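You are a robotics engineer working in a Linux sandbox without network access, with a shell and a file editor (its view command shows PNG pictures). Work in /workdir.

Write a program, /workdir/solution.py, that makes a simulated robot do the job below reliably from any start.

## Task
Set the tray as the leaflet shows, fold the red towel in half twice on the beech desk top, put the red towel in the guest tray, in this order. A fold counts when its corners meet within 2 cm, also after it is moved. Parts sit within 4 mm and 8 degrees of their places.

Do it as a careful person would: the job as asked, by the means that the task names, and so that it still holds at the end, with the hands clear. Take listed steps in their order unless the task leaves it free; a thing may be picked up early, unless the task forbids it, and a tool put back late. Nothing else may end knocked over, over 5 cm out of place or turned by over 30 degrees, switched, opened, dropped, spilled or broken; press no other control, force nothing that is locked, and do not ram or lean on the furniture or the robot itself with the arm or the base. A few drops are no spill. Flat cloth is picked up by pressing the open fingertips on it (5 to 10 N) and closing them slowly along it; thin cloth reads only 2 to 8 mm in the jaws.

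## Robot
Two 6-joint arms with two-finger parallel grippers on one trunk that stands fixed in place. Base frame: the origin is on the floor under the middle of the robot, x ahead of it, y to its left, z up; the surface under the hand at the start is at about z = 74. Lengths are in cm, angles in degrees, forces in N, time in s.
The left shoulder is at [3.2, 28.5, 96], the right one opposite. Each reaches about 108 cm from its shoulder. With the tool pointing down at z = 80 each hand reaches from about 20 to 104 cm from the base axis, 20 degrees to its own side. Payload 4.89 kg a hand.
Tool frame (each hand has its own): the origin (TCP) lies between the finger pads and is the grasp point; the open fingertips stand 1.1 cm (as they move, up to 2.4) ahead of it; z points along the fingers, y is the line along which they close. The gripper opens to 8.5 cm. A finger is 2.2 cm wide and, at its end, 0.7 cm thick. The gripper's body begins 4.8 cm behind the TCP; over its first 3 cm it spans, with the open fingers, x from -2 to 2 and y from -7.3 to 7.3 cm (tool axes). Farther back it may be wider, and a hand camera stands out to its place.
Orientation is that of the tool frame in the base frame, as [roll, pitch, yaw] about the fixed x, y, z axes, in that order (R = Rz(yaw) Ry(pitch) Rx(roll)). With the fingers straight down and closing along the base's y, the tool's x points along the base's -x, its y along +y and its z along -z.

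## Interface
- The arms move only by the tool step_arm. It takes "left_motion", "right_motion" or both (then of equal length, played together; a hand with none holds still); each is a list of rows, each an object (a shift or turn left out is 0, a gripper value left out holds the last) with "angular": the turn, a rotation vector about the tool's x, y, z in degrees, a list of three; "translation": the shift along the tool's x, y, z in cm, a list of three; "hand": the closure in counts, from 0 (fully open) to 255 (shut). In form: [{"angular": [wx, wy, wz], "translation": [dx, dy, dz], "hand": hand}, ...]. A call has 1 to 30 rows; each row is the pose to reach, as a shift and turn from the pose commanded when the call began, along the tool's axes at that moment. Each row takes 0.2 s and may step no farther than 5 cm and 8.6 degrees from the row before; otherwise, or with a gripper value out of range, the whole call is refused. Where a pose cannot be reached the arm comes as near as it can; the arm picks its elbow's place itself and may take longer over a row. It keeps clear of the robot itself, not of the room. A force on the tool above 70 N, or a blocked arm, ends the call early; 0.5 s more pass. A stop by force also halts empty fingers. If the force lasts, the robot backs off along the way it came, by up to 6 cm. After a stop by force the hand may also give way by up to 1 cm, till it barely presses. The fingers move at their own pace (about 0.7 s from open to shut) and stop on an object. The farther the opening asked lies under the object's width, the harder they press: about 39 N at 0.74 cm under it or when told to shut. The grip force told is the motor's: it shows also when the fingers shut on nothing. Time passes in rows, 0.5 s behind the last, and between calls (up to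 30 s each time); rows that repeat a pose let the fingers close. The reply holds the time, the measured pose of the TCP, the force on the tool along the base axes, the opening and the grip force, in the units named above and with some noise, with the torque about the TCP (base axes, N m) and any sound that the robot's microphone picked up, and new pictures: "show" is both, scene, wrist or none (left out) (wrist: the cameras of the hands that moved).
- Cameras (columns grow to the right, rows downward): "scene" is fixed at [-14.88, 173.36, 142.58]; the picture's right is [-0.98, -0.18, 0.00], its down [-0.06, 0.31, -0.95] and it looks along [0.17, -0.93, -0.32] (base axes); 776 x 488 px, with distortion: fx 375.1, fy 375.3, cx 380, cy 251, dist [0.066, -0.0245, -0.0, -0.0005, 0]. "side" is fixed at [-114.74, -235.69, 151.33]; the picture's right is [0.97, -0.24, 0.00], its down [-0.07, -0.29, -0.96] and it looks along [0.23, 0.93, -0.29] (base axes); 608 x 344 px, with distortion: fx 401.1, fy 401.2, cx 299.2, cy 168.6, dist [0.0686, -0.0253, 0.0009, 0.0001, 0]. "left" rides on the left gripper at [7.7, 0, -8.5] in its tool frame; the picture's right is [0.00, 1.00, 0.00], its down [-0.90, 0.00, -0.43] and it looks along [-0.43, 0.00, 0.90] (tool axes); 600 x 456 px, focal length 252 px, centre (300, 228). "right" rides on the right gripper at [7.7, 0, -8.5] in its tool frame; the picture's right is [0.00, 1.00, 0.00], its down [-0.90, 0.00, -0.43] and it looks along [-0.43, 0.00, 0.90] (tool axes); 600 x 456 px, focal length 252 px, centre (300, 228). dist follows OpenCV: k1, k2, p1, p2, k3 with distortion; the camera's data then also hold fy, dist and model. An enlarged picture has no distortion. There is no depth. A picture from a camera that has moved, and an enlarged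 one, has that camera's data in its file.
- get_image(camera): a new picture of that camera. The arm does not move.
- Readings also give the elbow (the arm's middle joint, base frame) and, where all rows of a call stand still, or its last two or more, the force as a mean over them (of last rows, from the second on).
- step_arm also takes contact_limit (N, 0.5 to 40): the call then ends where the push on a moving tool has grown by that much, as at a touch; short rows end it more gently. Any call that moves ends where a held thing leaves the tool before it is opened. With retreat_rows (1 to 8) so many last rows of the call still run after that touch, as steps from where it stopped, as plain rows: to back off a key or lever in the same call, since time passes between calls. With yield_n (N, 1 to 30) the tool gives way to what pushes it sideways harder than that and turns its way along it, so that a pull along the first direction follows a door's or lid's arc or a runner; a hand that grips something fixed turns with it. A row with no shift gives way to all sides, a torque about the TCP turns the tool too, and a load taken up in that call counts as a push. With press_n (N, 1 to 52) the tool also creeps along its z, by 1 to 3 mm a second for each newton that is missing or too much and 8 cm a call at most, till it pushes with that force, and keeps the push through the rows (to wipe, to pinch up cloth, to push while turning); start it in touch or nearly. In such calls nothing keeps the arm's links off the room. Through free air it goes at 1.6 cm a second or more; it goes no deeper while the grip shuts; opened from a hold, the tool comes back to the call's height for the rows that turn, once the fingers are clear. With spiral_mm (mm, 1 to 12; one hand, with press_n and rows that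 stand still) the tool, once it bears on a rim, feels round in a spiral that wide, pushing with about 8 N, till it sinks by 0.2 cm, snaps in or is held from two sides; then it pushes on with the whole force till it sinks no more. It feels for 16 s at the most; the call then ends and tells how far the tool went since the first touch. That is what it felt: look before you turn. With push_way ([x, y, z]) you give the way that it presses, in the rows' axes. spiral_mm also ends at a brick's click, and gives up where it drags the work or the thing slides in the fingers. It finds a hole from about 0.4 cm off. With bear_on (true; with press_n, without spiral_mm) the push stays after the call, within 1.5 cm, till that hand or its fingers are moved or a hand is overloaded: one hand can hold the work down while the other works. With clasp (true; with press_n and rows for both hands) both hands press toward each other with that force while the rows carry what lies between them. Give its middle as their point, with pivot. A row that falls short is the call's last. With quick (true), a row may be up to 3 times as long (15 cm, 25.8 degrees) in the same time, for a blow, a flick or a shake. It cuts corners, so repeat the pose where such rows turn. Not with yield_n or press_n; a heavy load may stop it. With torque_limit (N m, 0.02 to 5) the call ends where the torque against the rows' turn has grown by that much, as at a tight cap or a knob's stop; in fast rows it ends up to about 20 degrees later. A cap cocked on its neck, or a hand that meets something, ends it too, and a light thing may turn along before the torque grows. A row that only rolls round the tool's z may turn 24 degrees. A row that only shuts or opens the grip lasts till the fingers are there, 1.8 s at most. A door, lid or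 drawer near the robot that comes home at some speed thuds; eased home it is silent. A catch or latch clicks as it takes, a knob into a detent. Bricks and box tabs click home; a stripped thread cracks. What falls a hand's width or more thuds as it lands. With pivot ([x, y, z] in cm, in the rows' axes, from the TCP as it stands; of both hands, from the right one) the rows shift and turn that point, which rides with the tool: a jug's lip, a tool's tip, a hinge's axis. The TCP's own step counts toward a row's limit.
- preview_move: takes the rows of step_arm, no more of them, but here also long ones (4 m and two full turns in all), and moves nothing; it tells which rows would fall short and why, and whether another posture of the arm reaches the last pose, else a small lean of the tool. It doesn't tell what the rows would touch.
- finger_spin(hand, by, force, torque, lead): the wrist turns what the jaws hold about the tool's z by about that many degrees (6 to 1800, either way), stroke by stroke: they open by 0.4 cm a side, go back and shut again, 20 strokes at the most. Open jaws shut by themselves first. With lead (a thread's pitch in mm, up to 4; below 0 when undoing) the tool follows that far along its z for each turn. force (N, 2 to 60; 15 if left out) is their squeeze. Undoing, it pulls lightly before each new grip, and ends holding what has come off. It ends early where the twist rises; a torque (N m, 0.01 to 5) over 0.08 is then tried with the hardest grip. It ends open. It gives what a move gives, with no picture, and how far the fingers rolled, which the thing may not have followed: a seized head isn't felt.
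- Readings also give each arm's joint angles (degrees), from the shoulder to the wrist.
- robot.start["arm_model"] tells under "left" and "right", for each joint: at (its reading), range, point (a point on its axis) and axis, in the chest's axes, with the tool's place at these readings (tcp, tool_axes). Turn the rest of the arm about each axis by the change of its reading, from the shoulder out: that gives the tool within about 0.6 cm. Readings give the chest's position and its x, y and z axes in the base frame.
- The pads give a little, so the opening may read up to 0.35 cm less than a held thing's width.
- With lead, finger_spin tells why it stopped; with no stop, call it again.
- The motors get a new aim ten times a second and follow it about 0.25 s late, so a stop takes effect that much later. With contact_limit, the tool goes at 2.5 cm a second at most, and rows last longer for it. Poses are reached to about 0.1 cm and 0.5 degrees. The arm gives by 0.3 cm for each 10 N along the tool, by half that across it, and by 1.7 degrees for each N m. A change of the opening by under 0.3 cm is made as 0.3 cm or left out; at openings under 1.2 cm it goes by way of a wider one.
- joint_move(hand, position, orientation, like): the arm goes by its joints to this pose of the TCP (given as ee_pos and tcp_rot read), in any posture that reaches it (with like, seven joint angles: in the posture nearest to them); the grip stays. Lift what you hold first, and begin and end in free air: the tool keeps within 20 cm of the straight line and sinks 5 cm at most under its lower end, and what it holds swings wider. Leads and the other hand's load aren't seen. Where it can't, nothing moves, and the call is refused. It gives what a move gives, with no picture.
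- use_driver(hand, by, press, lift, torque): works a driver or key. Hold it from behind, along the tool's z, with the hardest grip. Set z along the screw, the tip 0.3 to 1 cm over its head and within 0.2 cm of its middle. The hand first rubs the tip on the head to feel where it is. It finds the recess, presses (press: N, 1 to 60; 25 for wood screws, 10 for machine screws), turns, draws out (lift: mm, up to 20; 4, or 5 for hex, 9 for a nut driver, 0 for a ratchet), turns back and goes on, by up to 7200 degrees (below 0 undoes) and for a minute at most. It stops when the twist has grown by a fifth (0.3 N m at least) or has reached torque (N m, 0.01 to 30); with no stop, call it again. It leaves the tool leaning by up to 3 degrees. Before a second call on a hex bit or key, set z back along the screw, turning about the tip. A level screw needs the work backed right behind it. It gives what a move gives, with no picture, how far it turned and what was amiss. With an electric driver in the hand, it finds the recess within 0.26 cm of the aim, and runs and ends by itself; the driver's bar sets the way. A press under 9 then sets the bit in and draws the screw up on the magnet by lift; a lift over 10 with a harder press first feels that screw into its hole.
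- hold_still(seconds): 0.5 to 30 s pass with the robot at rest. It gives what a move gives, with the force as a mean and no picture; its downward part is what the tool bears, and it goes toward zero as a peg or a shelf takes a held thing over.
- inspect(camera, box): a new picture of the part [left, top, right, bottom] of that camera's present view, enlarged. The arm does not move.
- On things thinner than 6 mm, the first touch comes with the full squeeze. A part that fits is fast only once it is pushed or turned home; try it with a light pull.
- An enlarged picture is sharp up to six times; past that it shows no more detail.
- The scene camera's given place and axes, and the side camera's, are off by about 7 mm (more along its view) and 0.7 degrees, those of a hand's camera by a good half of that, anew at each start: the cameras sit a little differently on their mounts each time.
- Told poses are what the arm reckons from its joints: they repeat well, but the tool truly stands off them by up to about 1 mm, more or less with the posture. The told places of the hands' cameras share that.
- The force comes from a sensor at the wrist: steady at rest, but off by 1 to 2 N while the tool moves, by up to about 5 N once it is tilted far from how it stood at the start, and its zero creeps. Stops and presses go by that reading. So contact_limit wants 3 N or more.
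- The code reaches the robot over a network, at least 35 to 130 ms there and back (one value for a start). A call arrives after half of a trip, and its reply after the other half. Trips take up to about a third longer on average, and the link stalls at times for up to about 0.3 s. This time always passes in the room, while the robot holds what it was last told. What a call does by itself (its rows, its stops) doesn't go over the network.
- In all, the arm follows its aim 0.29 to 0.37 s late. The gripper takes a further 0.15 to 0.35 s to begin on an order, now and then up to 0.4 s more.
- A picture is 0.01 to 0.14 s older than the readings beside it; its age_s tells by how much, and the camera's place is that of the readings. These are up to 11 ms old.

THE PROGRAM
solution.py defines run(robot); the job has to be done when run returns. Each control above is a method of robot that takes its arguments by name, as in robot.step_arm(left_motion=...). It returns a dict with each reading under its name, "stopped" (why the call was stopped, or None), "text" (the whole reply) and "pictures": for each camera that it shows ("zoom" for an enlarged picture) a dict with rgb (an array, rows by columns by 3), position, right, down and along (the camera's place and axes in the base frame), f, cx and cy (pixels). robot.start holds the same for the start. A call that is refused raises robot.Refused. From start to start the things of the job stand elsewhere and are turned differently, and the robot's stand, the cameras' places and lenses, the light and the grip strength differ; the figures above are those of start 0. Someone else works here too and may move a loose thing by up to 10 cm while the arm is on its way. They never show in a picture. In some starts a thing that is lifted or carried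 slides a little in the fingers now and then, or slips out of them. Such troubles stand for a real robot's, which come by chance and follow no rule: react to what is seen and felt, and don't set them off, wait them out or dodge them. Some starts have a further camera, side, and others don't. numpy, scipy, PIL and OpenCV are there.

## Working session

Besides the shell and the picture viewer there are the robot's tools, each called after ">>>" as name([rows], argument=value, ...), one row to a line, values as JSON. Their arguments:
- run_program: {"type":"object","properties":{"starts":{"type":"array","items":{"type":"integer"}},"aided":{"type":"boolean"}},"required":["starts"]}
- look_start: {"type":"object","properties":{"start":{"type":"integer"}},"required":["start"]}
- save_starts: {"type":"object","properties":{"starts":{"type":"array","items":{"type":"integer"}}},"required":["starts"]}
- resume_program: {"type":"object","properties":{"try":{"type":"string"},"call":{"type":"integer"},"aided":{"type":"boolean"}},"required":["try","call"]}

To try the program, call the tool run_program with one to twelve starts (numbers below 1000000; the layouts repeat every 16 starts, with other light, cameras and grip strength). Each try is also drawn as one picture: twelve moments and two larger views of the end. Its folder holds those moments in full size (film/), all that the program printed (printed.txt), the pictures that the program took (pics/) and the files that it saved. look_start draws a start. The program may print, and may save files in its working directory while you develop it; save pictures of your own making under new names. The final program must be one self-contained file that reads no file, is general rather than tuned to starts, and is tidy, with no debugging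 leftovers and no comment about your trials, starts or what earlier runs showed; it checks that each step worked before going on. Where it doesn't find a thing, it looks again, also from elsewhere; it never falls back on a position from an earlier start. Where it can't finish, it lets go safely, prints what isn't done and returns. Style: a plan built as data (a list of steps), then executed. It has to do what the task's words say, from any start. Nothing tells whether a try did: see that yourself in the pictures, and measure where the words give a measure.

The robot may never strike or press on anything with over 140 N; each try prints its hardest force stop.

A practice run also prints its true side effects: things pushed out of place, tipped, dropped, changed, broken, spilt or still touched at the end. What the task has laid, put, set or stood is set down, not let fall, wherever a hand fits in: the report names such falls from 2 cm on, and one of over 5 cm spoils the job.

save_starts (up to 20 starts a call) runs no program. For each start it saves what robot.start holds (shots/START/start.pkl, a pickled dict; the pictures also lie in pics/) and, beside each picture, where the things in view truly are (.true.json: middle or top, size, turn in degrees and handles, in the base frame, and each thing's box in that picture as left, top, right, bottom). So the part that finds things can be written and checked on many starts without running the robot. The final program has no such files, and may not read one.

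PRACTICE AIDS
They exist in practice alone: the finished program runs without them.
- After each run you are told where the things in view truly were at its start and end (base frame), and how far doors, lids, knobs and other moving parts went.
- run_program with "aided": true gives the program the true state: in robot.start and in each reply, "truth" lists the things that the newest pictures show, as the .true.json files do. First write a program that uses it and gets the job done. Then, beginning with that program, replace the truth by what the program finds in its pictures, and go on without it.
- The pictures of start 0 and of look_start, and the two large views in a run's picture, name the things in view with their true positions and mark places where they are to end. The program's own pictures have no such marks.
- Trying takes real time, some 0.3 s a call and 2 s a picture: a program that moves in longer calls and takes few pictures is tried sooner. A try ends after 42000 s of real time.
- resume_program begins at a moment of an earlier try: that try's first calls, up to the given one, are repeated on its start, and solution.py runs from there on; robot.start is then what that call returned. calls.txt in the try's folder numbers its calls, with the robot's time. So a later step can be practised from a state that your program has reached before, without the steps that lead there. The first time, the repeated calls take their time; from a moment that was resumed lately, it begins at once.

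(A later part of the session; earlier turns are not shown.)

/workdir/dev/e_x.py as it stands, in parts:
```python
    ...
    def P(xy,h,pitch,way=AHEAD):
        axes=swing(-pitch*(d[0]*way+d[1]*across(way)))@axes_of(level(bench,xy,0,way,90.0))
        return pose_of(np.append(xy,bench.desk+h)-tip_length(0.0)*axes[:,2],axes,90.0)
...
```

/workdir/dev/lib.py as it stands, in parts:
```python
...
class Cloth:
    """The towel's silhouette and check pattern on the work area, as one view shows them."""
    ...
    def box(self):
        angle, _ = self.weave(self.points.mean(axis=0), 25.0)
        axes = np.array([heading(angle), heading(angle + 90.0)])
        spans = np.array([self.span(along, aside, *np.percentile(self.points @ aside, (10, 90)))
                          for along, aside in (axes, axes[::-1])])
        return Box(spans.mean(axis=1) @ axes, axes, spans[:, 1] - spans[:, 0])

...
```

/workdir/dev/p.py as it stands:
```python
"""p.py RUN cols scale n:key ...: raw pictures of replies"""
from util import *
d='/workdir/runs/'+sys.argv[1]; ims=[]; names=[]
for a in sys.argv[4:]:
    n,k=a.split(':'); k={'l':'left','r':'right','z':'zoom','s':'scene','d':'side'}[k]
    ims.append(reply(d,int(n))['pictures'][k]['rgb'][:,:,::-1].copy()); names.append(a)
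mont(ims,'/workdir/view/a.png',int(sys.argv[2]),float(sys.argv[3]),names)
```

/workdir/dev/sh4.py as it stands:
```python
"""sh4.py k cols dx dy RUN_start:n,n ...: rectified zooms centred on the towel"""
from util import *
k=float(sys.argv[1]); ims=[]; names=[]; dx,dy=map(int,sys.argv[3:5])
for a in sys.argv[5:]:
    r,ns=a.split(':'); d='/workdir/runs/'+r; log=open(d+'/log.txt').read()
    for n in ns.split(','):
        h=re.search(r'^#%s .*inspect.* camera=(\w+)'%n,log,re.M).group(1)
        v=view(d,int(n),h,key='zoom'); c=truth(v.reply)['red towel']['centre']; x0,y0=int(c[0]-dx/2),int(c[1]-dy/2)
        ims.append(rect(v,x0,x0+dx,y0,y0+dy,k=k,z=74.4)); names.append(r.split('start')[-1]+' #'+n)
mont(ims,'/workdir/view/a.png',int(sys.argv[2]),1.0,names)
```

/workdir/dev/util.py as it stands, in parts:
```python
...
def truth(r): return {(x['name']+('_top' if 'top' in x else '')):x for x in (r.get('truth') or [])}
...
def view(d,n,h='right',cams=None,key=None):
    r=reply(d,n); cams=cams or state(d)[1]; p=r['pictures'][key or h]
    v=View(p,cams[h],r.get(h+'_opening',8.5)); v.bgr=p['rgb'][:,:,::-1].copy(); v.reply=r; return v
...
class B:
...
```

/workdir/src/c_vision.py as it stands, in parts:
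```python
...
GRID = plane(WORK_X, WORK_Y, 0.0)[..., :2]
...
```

View /workdir/view/a.png

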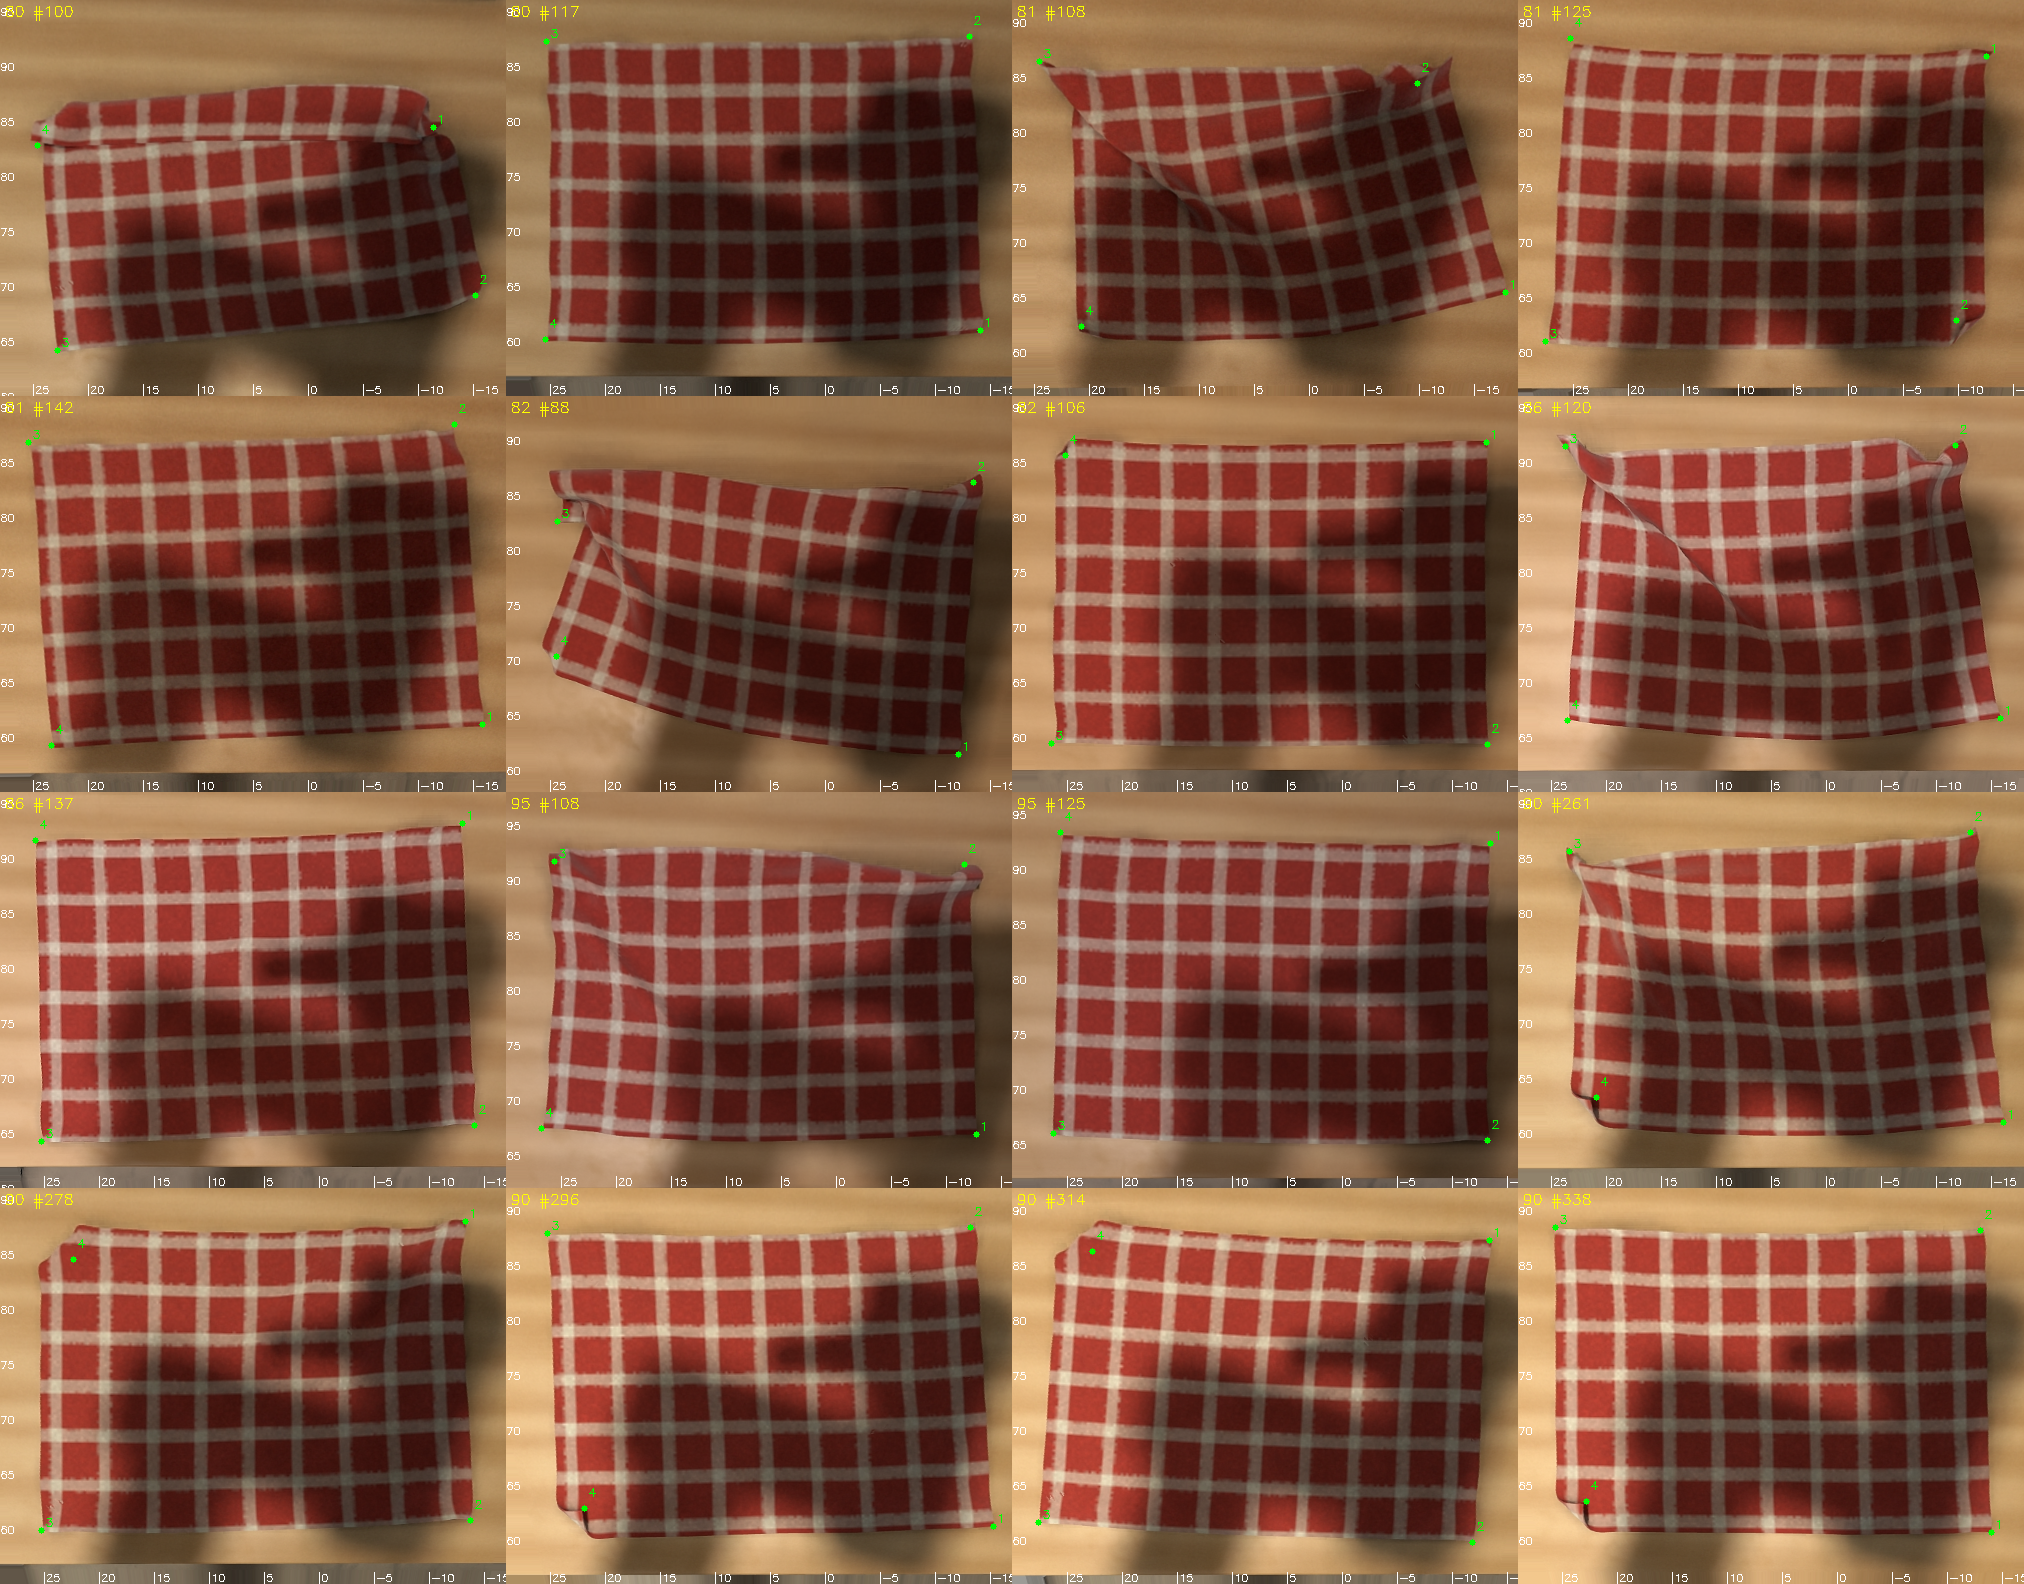

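```bash
cd /workdir/dev && python sh4.py 7 6 44 54 053_start90:55,63,74,83,95,105,117,126,138,147,159,168,180,189,200,215,226,235,248,261; grep -E "open\?|pinched|stretched" ../runs/053_start90/log.txt | tr '\n' '|' | sed 's/  */ /g' | cut -c1-2000
```

```text
 pinched [0.31]| pinched [0.55]| stretched to 33.7| pinched [0.27]| pinched [0.35]| stretched to 37.1| pinched [0.23]| pinched [0.43]| stretched to 36.6| pinched [0.23]| pinched [0.47]| stretched to 35.7| pinched [0.23]| pinched [0.31]| stretched to 37.3| pinched [0.31]| pinched [0.7]| stretched to 39.4| pinched [0.27]| pinched [0.66]| stretched to 37.8| pinched [0.39]| pinched [0.23]| stretched to 36.4| pinched [0.43]| pinched [0.23]| stretched to 44.0| pinched [0.23, 0.23]| stretched to 34.4| open? share 0.90 [60.5 22.1] [ 61. -15.8] length 37.9 bow -0.9 1.7| open? share 0.90 [60.5 22.1] [ 61. -15.8] length 37.9 bow -0.9 1.7| stretched to 37.3| open? share 0.97 [59.7 25.2] [ 61. -13.8] length 39.0 bow -0.4 0.8| open? share 0.97 [59.7 25.2] [ 61. -13.8] length 39.0 bow -0.4 0.8| stretched to 38.4| open? share 0.99 [60.8 24.2] [ 61.2 -15. ] length 39.1 bow -0.4 1.9| open? share 0.99 [60.8 24.2] [ 61.2 -15. ] length 39.1 bow -0.4 1.9| stretched to 38.3| open? share 0.99 [61.6 27.5] [ 60.1 -11.9] length 39.5 bow -0.3 -3.2| open? share 0.99 [61.6 27.5] [ 60.1 -11.9] length 39.5 bow -0.3 -3.2| open? share 0.99 [61.6 27.5] [ 60.1 -11.9] length 39.5 bow -0.3 -3.2| open? share 0.96 [61.8 27.1] [ 60.4 -11.7] length 38.9 bow -0.3 -3.3| stretched to 38.2| open? share 1.00 [60.8 24.4] [ 60.8 -14. ] length 38.4 bow 0.0 0.5| open? share 1.00 [60.8 24.4] [ 60.8 -14. ] length 38.4 bow 0.0 0.5|
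```

View /workdir/view/a.png

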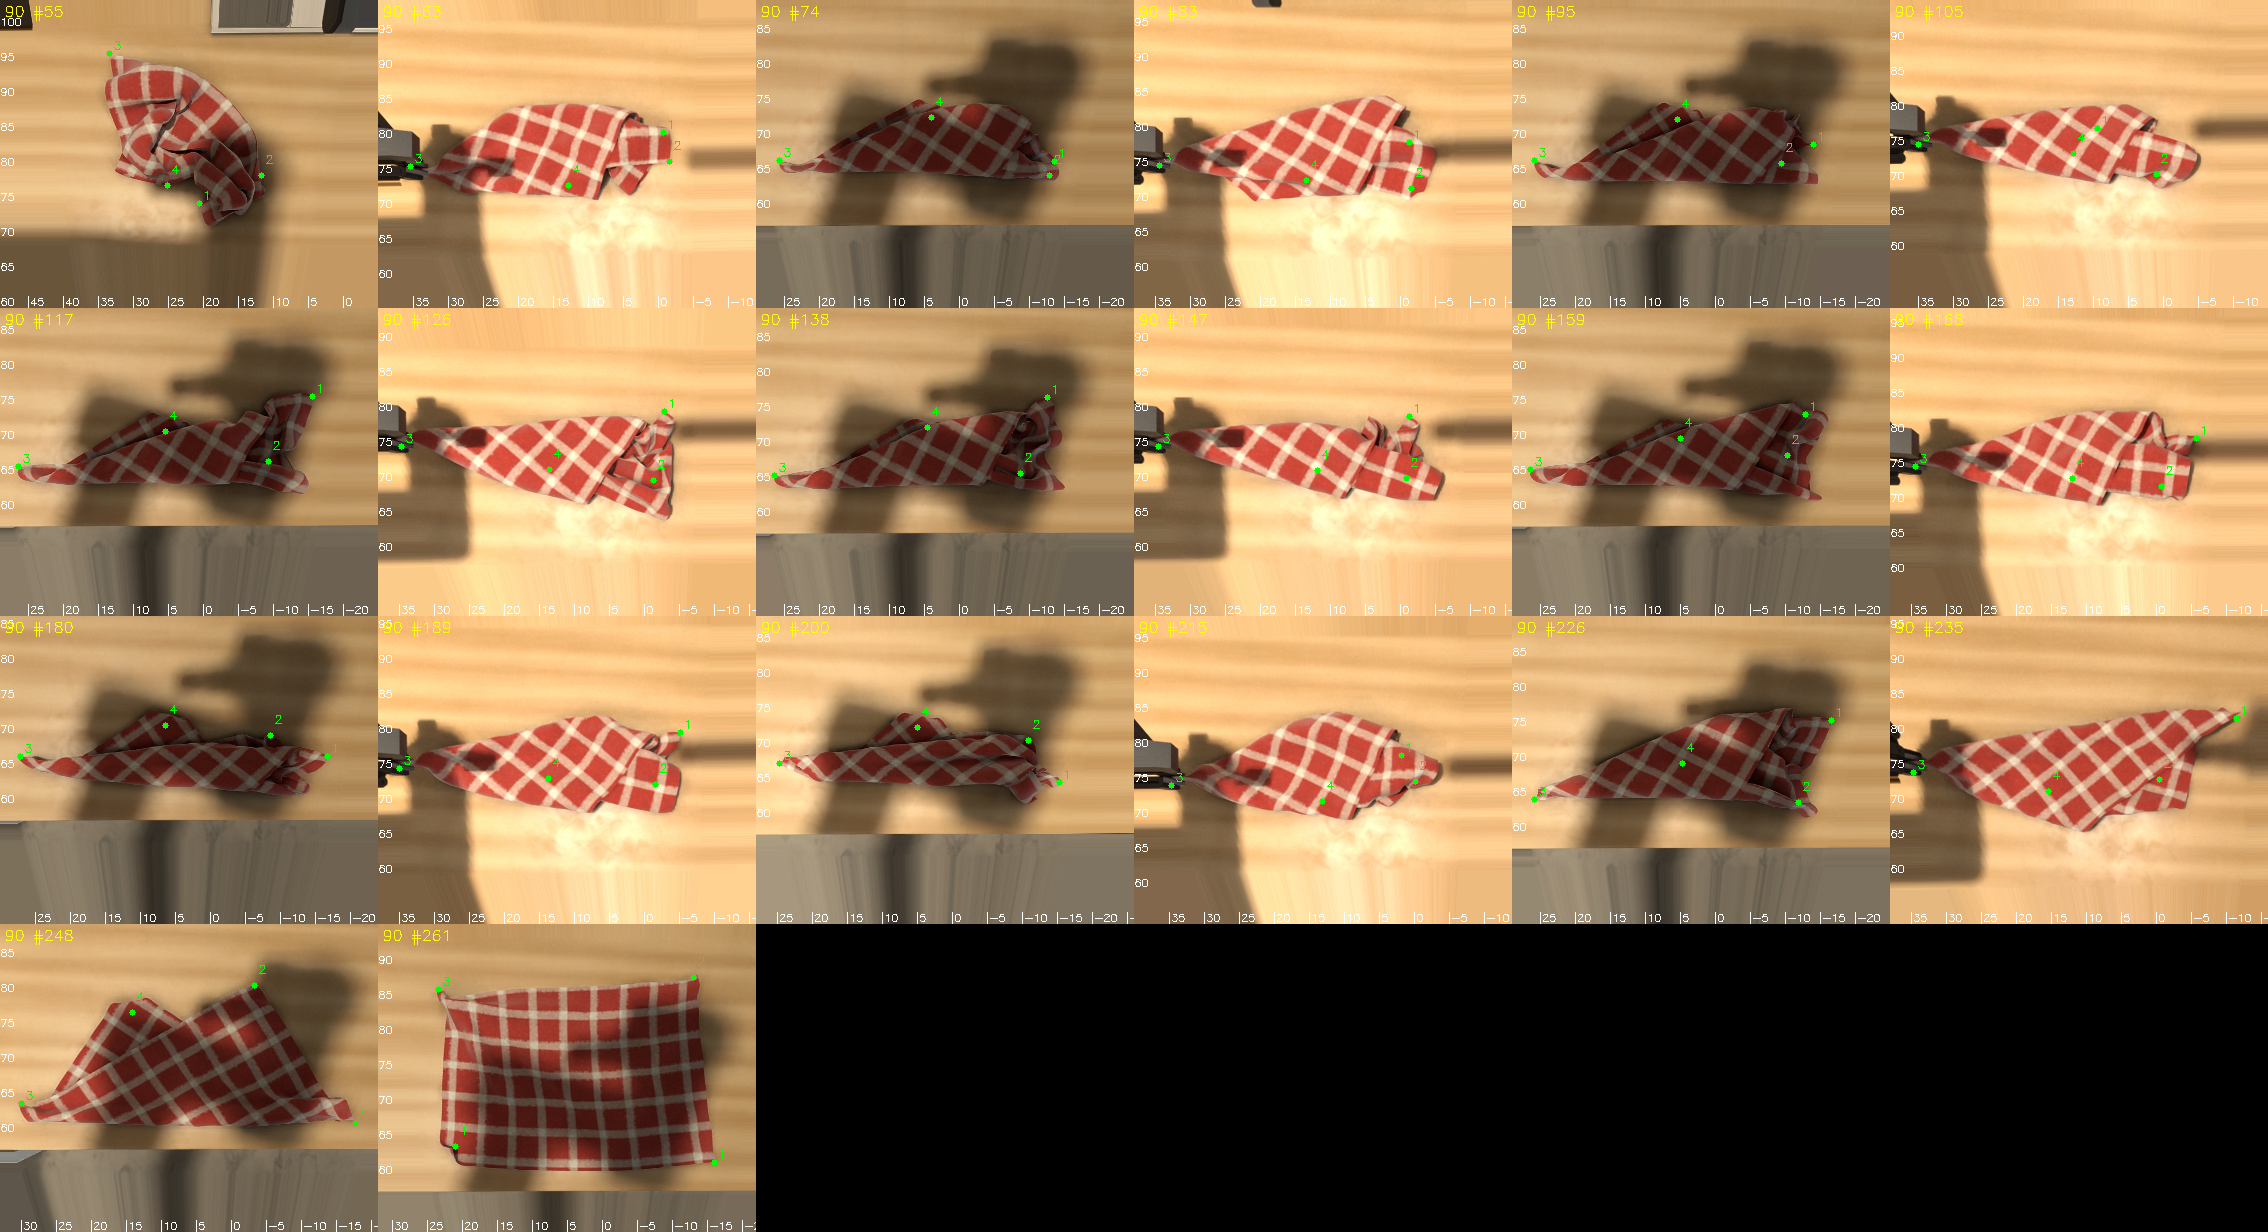

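```bash
cd /workdir/dev && grep -E "^#(15[5-9]|16[0-9]|17[0-2]) " ../runs/053_start81/log.txt | cut -c1-230; python p.py 053_start81 4 0.8 159:r 160:r 164:r 166:r 168:r 166:l 165:z 167:z 169:z 170:r 171:r 172:r
```

```text
#155 947s step_arm t=395.3 | l19 [50.51, 14.38, 75.01] [105.0, 0.0, 89.3] F[2.3, -1.0, 0.8] o5.51 g0 | r19 [50.43, -1.37, 75.04] [-105.1, 0.2, -90.3] F[2.0, -2.7, -0.5] o5.51 g0 
#156 949s step_arm t=396.8 | l4 [55.56, 14.45, 75.05] [105.1, 0.0, 89.3] F[1.9, -1.2, 1.1] o5.51 g0 | r4 [55.48, -1.37, 75.02] [-105.1, 0.2, -90.3] F[1.5, -2.5, -1.1] o5.51 g0 show=wrist
#157 952s step_arm t=398.4 | l4 [55.2, 14.41, 76.78] [105.0, 0.1, 89.3] F[2.4, -0.7, 0.2] o5.51 g0 | r4 [55.15, -1.32, 76.8] [-105.1, 0.2, -90.3] F[2.4, -2.5, -1.5] o5.51 g0 show=wrist
#158 963s step_arm t=401.1 | l10 [54.67, 14.33, 75.05] [104.9, 0.1, 89.6] F[2.8, -0.6, 0.9] o1.33 g0 | r10 [54.6, -1.32, 75.15] [-105.1, -0.2, -90.6] F[2.1, -2.4, 0.0] o1.33 g0 
#159 982s step_arm t=403.2 | l2 [54.59, 14.3, 75.03] [105.0, 0.1, 89.6] F[0.0, -1.2, 0.6] o0.22 g35 | r2 [54.56, -1.32, 75.09] [-104.8, -0.3, -90.5] F[1.2, -1.4, 1.3] o0.22 g35 show=wrist
#160 1013s step_arm t=406.8 | l14 [62.0, 10.8, 104.63] [169.8, -0.1, 90.1] F[0.4, -0.3, -0.2] o0.22 g35 | r14 [61.96, -4.81, 105.06] [-169.8, 0.0, -90.3] F[1.0, -0.9, -0.6] o0.22 g34 show=wrist
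#161 1015s inspect camera=scene box=[536, 190, 656, 275]
#162 1029s step_arm t=408.8 | l6 [51.53, 10.75, 104.57] [169.8, -0.1, 90.1] F[0.4, -0.2, 0.3] o0.22 g35 | r6 [51.53, -4.78, 105.08] [-169.7, 0.0, -90.3] F[0.7, -0.2, -0.2] o0.22 g35 show=wrist
#163 1031s inspect camera=scene box=[518, 190, 638, 276]
#164 1064s step_arm t=413.0 | l17 [79.21, 10.72, 77.88] [179.8, 0.1, 90.1] F[0.1, -0.1, 0.4] o0.22 g34 | r17 [79.59, -4.82, 77.9] [179.7, -0.1, -89.8] F[0.9, 0.4, 1.3] o0.30 g35 show=wrist
#165 1065s inspect camera=scene box=[583, 227, 663, 284]
#166 1083s step_arm t=415.2 | l7 [67.5, 10.72, 85.42] [170.0, 0.2, 90.1] F[0.1, -0.2, 0.0] o0.22 g34 | r7 [67.45, -4.7, 85.34] [-170.1, 0.1, -89.8] F[0.4, -0.3, -0.1] o0.22 g35 show=wrist
#167 1084s inspect camera=scene box=[563, 221, 644, 278]
#168 1112s step_arm t=418.4 | l12 [54.96, 10.76, 76.69] [135.0, 0.0, 89.9] F[1.9, -0.4, 0.8] o0.22 g35 | r12 [54.62, -4.69, 76.73] [-134.6, 0.0, -90.0] F[2.9, -2.0, 3.1] o0.22 g34 show=wrist
#169 1114s inspect camera=scene box=[540, 229, 621, 287]
#170 1127s step_arm t=420.4 | l6 [56.39, 10.76, 77.82] [135.1, 0.0, 89.9] F[1.0, 0.4, 0.2] o3.48 g0 | r6 [55.92, -4.71, 77.72] [-135.0, 0.1, -90.0] F[2.2, -2.1, -0.3] o3.48 g0 show=wrist
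#171 1137s step_arm t=423.3 | l11 [50.41, 10.82, 88.78] [135.1, 0.0, 89.9] F[1.5, -0.3, 0.3] o3.48 g0 | r11 [49.95, -4.7, 88.75] [-135.1, 0.1, -90.0] F[1.8, -2.0, -0.7] o3.48 g0 show=wrist
#172 1140s step_arm t=427.0 | l15 [62.05, 42.05, 101.99] [179.9, 0.0, 179.8] F[0.0, -0.6, 0.1] o8.47 g0 | r15 [61.48, 3.29, 111.98] [-180.0, 0.1, -179.9] F[0.1, -0.3, 0.4] o8.51 g0 show=wrist
```

View /workdir/view/a.png

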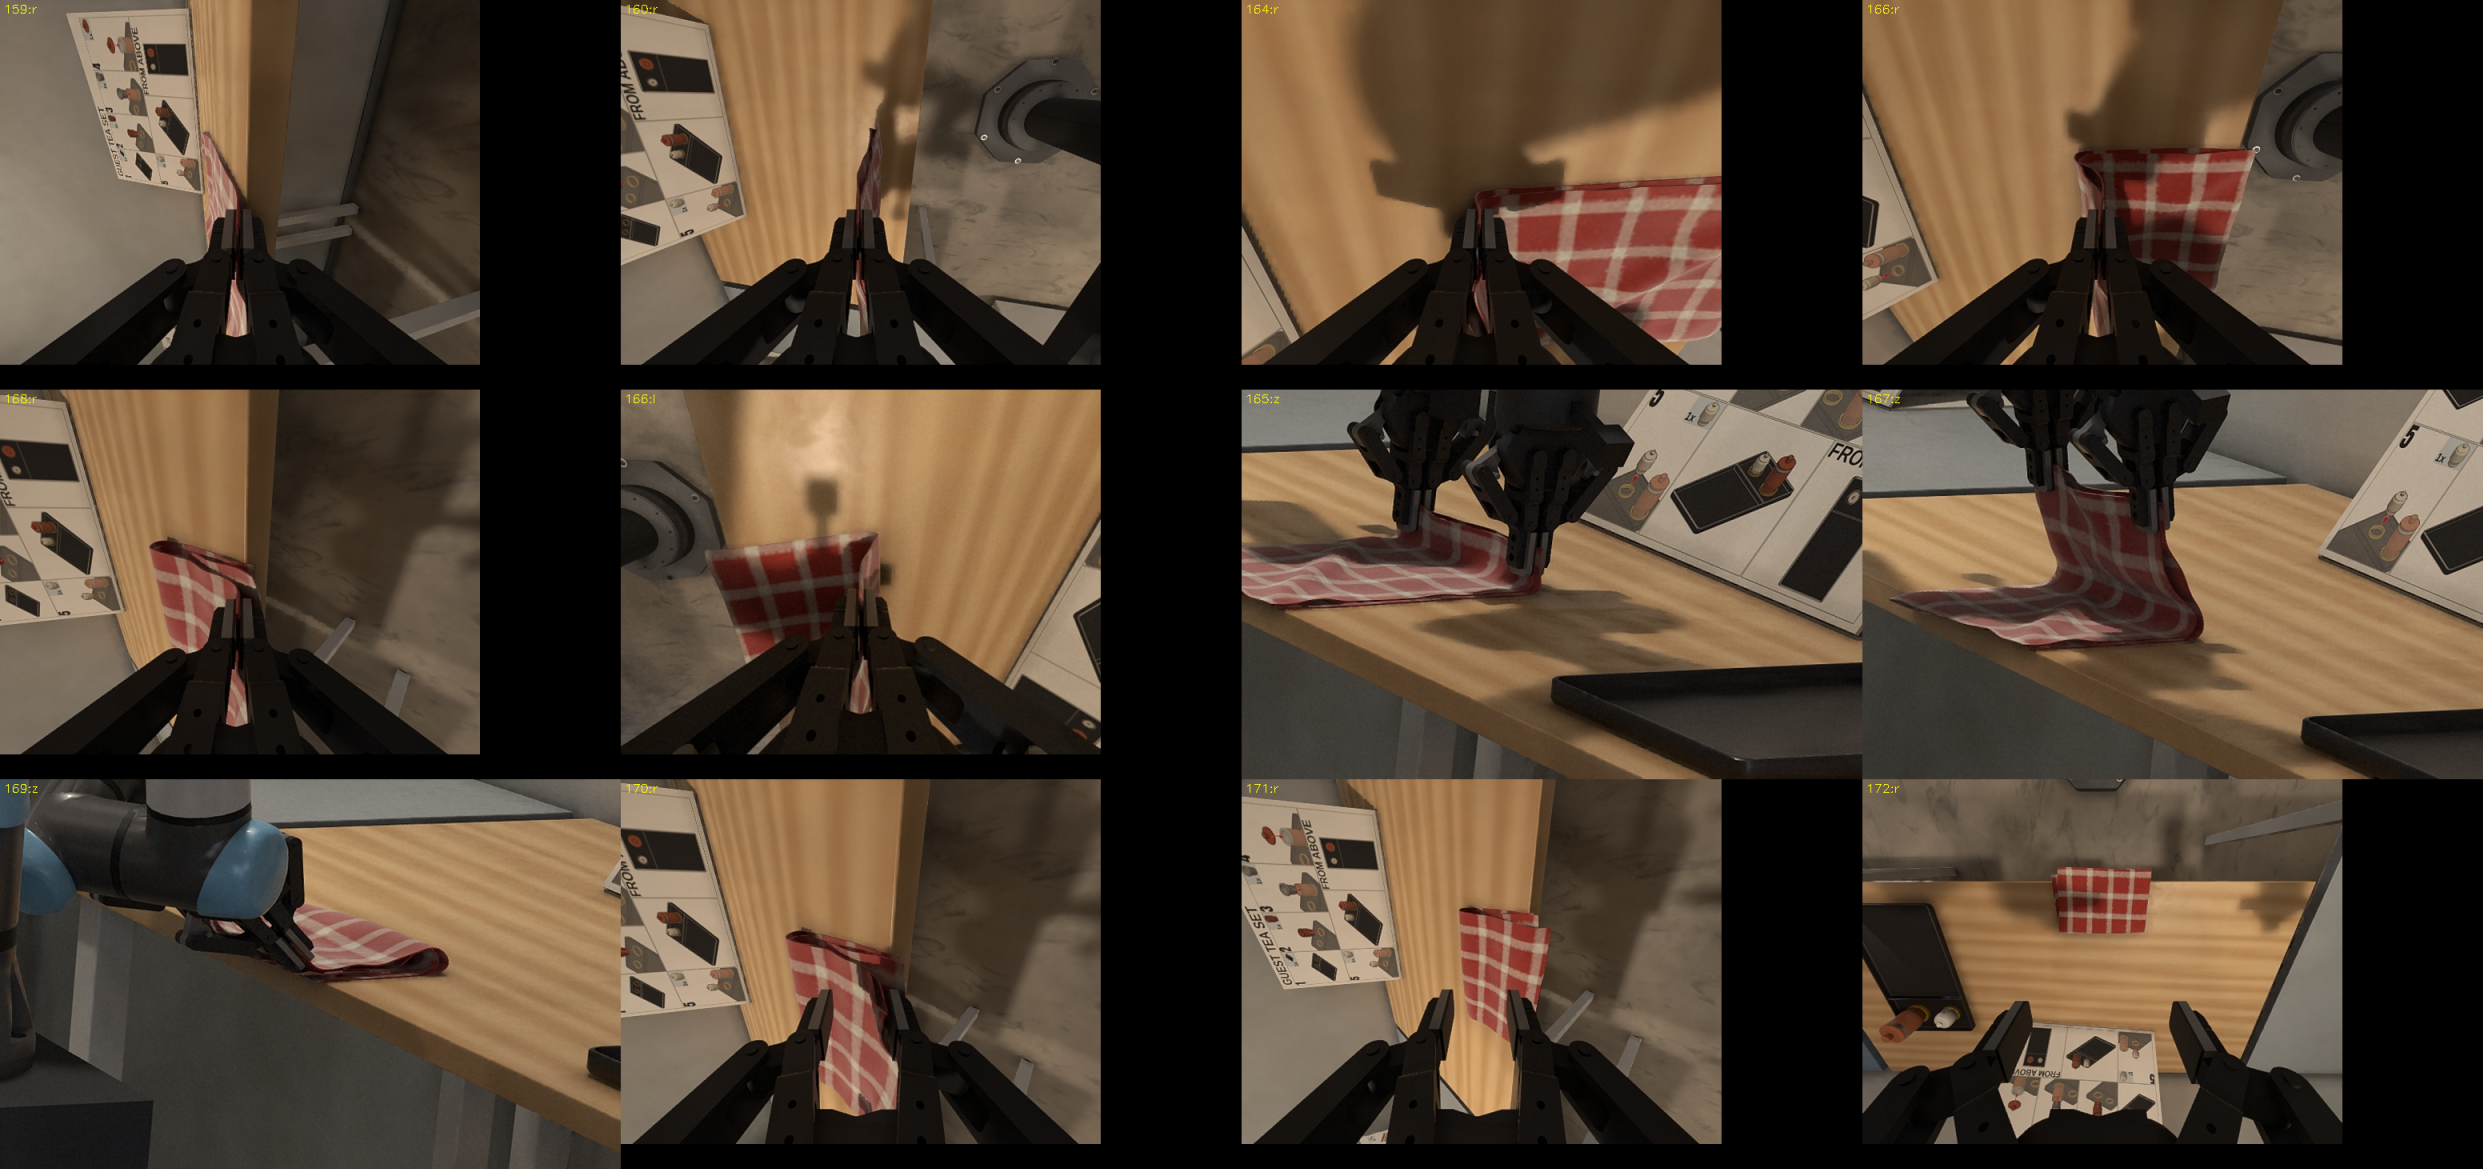

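```bash
cd /workdir/dev && cat util.py | head -70; sed -n 1,75p ../src/c_vision.py
```

```text
import sys; sys.path[:0]=['/workdir/dev','/workdir']
from lib import *
import glob,pickle,time,os,re
from mont import mont
np.set_printoptions(precision=2,suppress=True,linewidth=200)
def truth(r): return {(x['name']+('_top' if 'top' in x else '')):x for x in (r.get('truth') or [])}
def state(d):
    st=pickle.load(open(d+'/state.pkl','rb')); cams={}
    for h,(m,t) in st['cams'].items():
        cams[h]=Camera(); cams[h].mount=m; cams[h].tint=t
    return st,cams
def reply(d,n): return pickle.load(open(d+'/reply_%03d.pkl'%n,'rb'))
def view(d,n,h='right',cams=None,key=None):
    r=reply(d,n); cams=cams or state(d)[1]; p=r['pictures'][key or h]
    v=View(p,cams[h],r.get(h+'_opening',8.5)); v.bgr=p['rgb'][:,:,::-1].copy(); v.reply=r; return v
def dots(im,px,col=(0,255,0),k=1,r=1):
    for p in np.reshape(px,(-1,2)): cv2.circle(im,tuple(((p+.5)*k).astype(int).tolist()),r,col,-1)
def lastn(d,key):
    return [int(f[-7:-4]) for f in sorted(glob.glob(d+'/reply_*.pkl')) if key in pickle.load(open(f,'rb'))['pictures']]
def rect(v,x0=55,x1=98,y0=-22,y1=32,k=16,z=74.2,tr=None):
    g=plane(np.arange(x1,x0,-1/k),np.arange(y1,y0,-1/k),z); im=sample(v.bgr,v.project(g))
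    for x in range(60,x1,5): cv2.putText(im,str(x),(0,int((x1-x)*k)+4),0,0.35,(255,255,255),1)
    for y in range(-50,y1,5): cv2.putText(im,'|%d'%y,(int((y1-y)*k)-1,im.shape[0]-3),0,0.35,(255,255,255),1)
    t=truth(v.reply).get('red towel')
    if t:
        for i,c in enumerate(t['own_corners']):
            p=(int((y1-c[1])*k),int((x1-c[0])*k)); cv2.circle(im,p,3,(0,255,0),-1); cv2.putText(im,str(i+1),(p[0]+4,p[1]-4-8*(i%2)),0,0.4,(0,255,0),1)
    return im
import lib
lib.note=print; lib.snapshot=lambda *a:0
class B:
    rings=Bench.rings
    def __init__(s,d):
        st,s.cameras=state(d); s.desk=st['desk']; s.wood=st['wood']; s.front=st.get('front',57.3); s.places={x:st['places'][x.name] for x in PARTS+RINGS}
def mark(im,p,x1=98,y1=32,k=16,col=(255,255,0),d=None):
    q=lambda p:(int((y1-p[1])*k),int((x1-p[0])*k)); cv2.circle(im,q(p),4,col,1)
    if d is not None: cv2.line(im,q(p),q(p[:2]+3*d),col,1)


# ---------------------------------------------------------------- pictures

CELL = 0.25
WORK_X = np.arange(50.0, 112.0, CELL)
WORK_Y = np.arange(-66.0, 66.0, CELL)


def plane(xs, ys, z):
    """A level grid of points: its rows run along x, its columns along y."""
    x, y = np.meshgrid(xs, ys, indexing="ij")
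    return np.stack([x, y, np.full_like(x, z)], axis=-1)


GRID = plane(WORK_X, WORK_Y, 0.0)[..., :2]


def sample(image, pixels):
    pixels = np.asarray(pixels, np.float32)
    return cv2.remap(image, pixels[..., 0], pixels[..., 1], cv2.INTER_LINEAR, borderMode=cv2.BORDER_REPLICATE)


def ramp(value, low, high):
    return np.clip((value - low) / (high - low), 0.0, 1.0)


class Camera:
    """What is known of a hand camera: its error on the mount, and the desk's tint as it sees it."""

    def __init__(self):
        self.mount = np.zeros(6)
        self.tint = None


class View:
    """One picture of a hand camera."""

    def __init__(self, picture, camera, opening):
        self.camera, self.opening = camera, opening
        self.told_eye = np.array(picture["position"], float)
        told = np.array([picture["right"], picture["down"], picture["along"]], float).T
        self.told_axes = Rotation.from_matrix(told).as_matrix()
        self.focal = float(picture["f"])
        self.centre = np.array([picture["cx"], picture["cy"]], float) - 0.5
        self.tone = np.log(cv2.GaussianBlur(picture["rgb"].astype(np.float32), (0, 0), 0.8) + 6.0)
        self.size = np.array(self.tone.shape[1::-1])

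    @property
    def eye(self):
        return self.told_eye + self.told_axes @ self.camera.mount[:3]

    @property
    def axes(self):
        return self.told_axes @ Rotation.from_rotvec(self.camera.mount[3:], degrees=True).as_matrix()

    def project(self, points):
        local = (points - self.eye) @ self.axes
        return self.centre + self.focal * local[..., :2] / np.maximum(local[..., 2:], 0.1)

    def sees(self, points):
        """Whether these points lie in the picture and clear of the hand's own fingers."""
        pixels, slit = self.project(points), self.opening / 2
        aside, down = np.moveaxis((pixels - self.centre) / self.focal, -1, 0)
        depth = np.minimum((points - self.eye) @ self.axes[:, 2], 15.0)
        between = (np.abs(aside) * depth < slit - 0.15) & (down < 0.62)
        beside = (np.abs(aside) > 0.15 * slit + 0.1) & (down < 0.3)
        inside = np.all((pixels > 1) & (pixels < self.size - 2), axis=-1) & (depth > 1.0)
        return inside & ((down < 0.1) | between | beside)

    def chroma(self):
        return np.stack([self.tone[..., 0] - self.tone[..., 1], self.tone[..., 2] - self.tone[..., 1]], axis=-1)

    def learn_tint(self, desk):
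        grid = plane(np.arange(62.0, 92.0), np.arange(-25.0, 45.0), desk)
```

```bash
cd /workdir/dev && sed -n 75,100p ../src/c_vision.py; cat > t40.py <<'E'
from util import *
# stripe calibration on flat and halved states
for r,n,h,z in [('053_start80',116,'left',.2),('053_start81',141,'left',.2),('053_start86',136,'left',.2),('053_start95',124,'left',.2),('053_start82',105,'left',.2),('053_start80',129,'right',.4),('053_start81',153,'right',.4),('053_start86',148,'right',.4),('053_start82',118,'right',.4),('053_start95',136,'right',.4)]:
    d='/workdir/runs/'+r; b=B(d); v=view(d,n,h); c=Cloth(b,v,z); C=np.array(truth(v.reply)['red towel']['own_corners']); box=c.box
    m=ndimage.binary_erosion(c.mask,iterations=4)&(GRID[...,0]>b.front); val=c.pattern[m]-c.pattern[m].mean(); out=[]
    for ax in box.axes:
        pos=(GRID[m]-box.centre)@ax; P=np.arange(4.0,4.8,0.01); a=np.array([np.mean(val*np.exp(2j*np.pi*pos/p)) for p in P]); k=np.abs(a).argmax()
        out.append('P %.2f stripe at %.2f; corners %s'%(P[k],np.angle(-a[k])/2/np.pi*P[k],np.sort((C[:,:2]-box.centre)@ax).round(1)))
    print(r,n,' | '.join(out))
E
python t40.py
```

```text
        grid = plane(np.arange(62.0, 92.0), np.arange(-25.0, 45.0), desk)
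        self.camera.tint = np.median(sample(self.chroma(), self.project(grid))[self.sees(grid)], axis=0)

    def colour(self, name):
        """How much each pixel looks like a material, from 0 to 1, whatever the shadows."""
        red, blue = np.moveaxis(self.chroma() - self.camera.tint, -1, 0)
        if name == "clay":
            return ramp(red, 0.08, 0.22)
        if name == "grey":
            return ramp(blue - red, 0.15, 0.42)
        if name == "light grey":
            return self.colour("grey") * ramp(self.tone[..., 1] - np.percentile(self.tone[..., 1], 75), -1.1, -0.6)
        if name == "gold":
            return ramp(-blue, -0.2, 0.4)
        if name == "wood":
            return (1 - ramp(np.abs(blue - red), 0.15, 0.25)) * (1 - ramp(red + 0.65 * blue, 0.08, 0.16))
        pale = ramp(blue + 0.25 * red, 0.06, 0.16)
        return pale if name == "pale" else pale * ramp(red + 0.65 * blue, 0.05, 0.15)


# ---------------------------------------------------------------- round things

@dataclass(frozen=True)
class Round:
    """A turned shape.  Heights count from its foot."""

053_start80 116 P 4.43 stripe at 0.53; corners [-13.3 -12.9  13.8  13.8] | P 4.41 stripe at 0.43; corners [-19.6 -19.   19.4  19.9]
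053_start81 141 P 4.42 stripe at 0.62; corners [-13.6 -13.3  13.8  14.4] | P 4.45 stripe at 0.52; corners [-19.9 -18.9  19.4  19.9]
053_start86 136 P 4.41 stripe at -0.50; corners [-13.5 -13.4  13.9  14.1] | P 4.42 stripe at 0.47; corners [-19.7 -19.6  19.3  19.6]
053_start95 124 P 4.42 stripe at -0.44; corners [-13.2 -13.2  13.8  14.1] | P 4.45 stripe at 0.45; corners [-19.9 -19.8  19.4  19.5]
053_start82 105 P 4.44 stripe at -0.45; corners [-13.7 -13.4  12.8  13.8] | P 4.44 stripe at 0.44; corners [-19.9 -19.9  18.3  19.7]
053_start80 129 P 4.41 stripe at 0.44; corners [-13.1 -13.1  13.8  14.1] | P 4.42 stripe at 1.38; corners [-9.6 -9.4 -9.4 -9.3]
053_start81 153 P 4.43 stripe at 0.38; corners [-13.  -12.8  13.4  14.2] | P 4.43 stripe at 1.39; corners [-9.8 -9.3 -9.2 -9. ]
053_start86 148 P 4.44 stripe at -0.65; corners [-14.1 -13.9  13.3  13.9] | P 4.42 stripe at 1.34; corners [-10.1 -10.   -9.7  -8.8]
053_start82 118 P 4.43 stripe at -0.51; corners [-13.9 -13.7  12.1  13.8] | P 4.45 stripe at 1.39; corners [-10.   -9.9  -9.2  -8.1]
053_start95 136 P 4.43 stripe at -0.70; corners [-13.8 -12.7  13.1  13.7] | P 4.41 stripe at 1.36; corners [-10.   -9.8  -9.8  -8.5]
```

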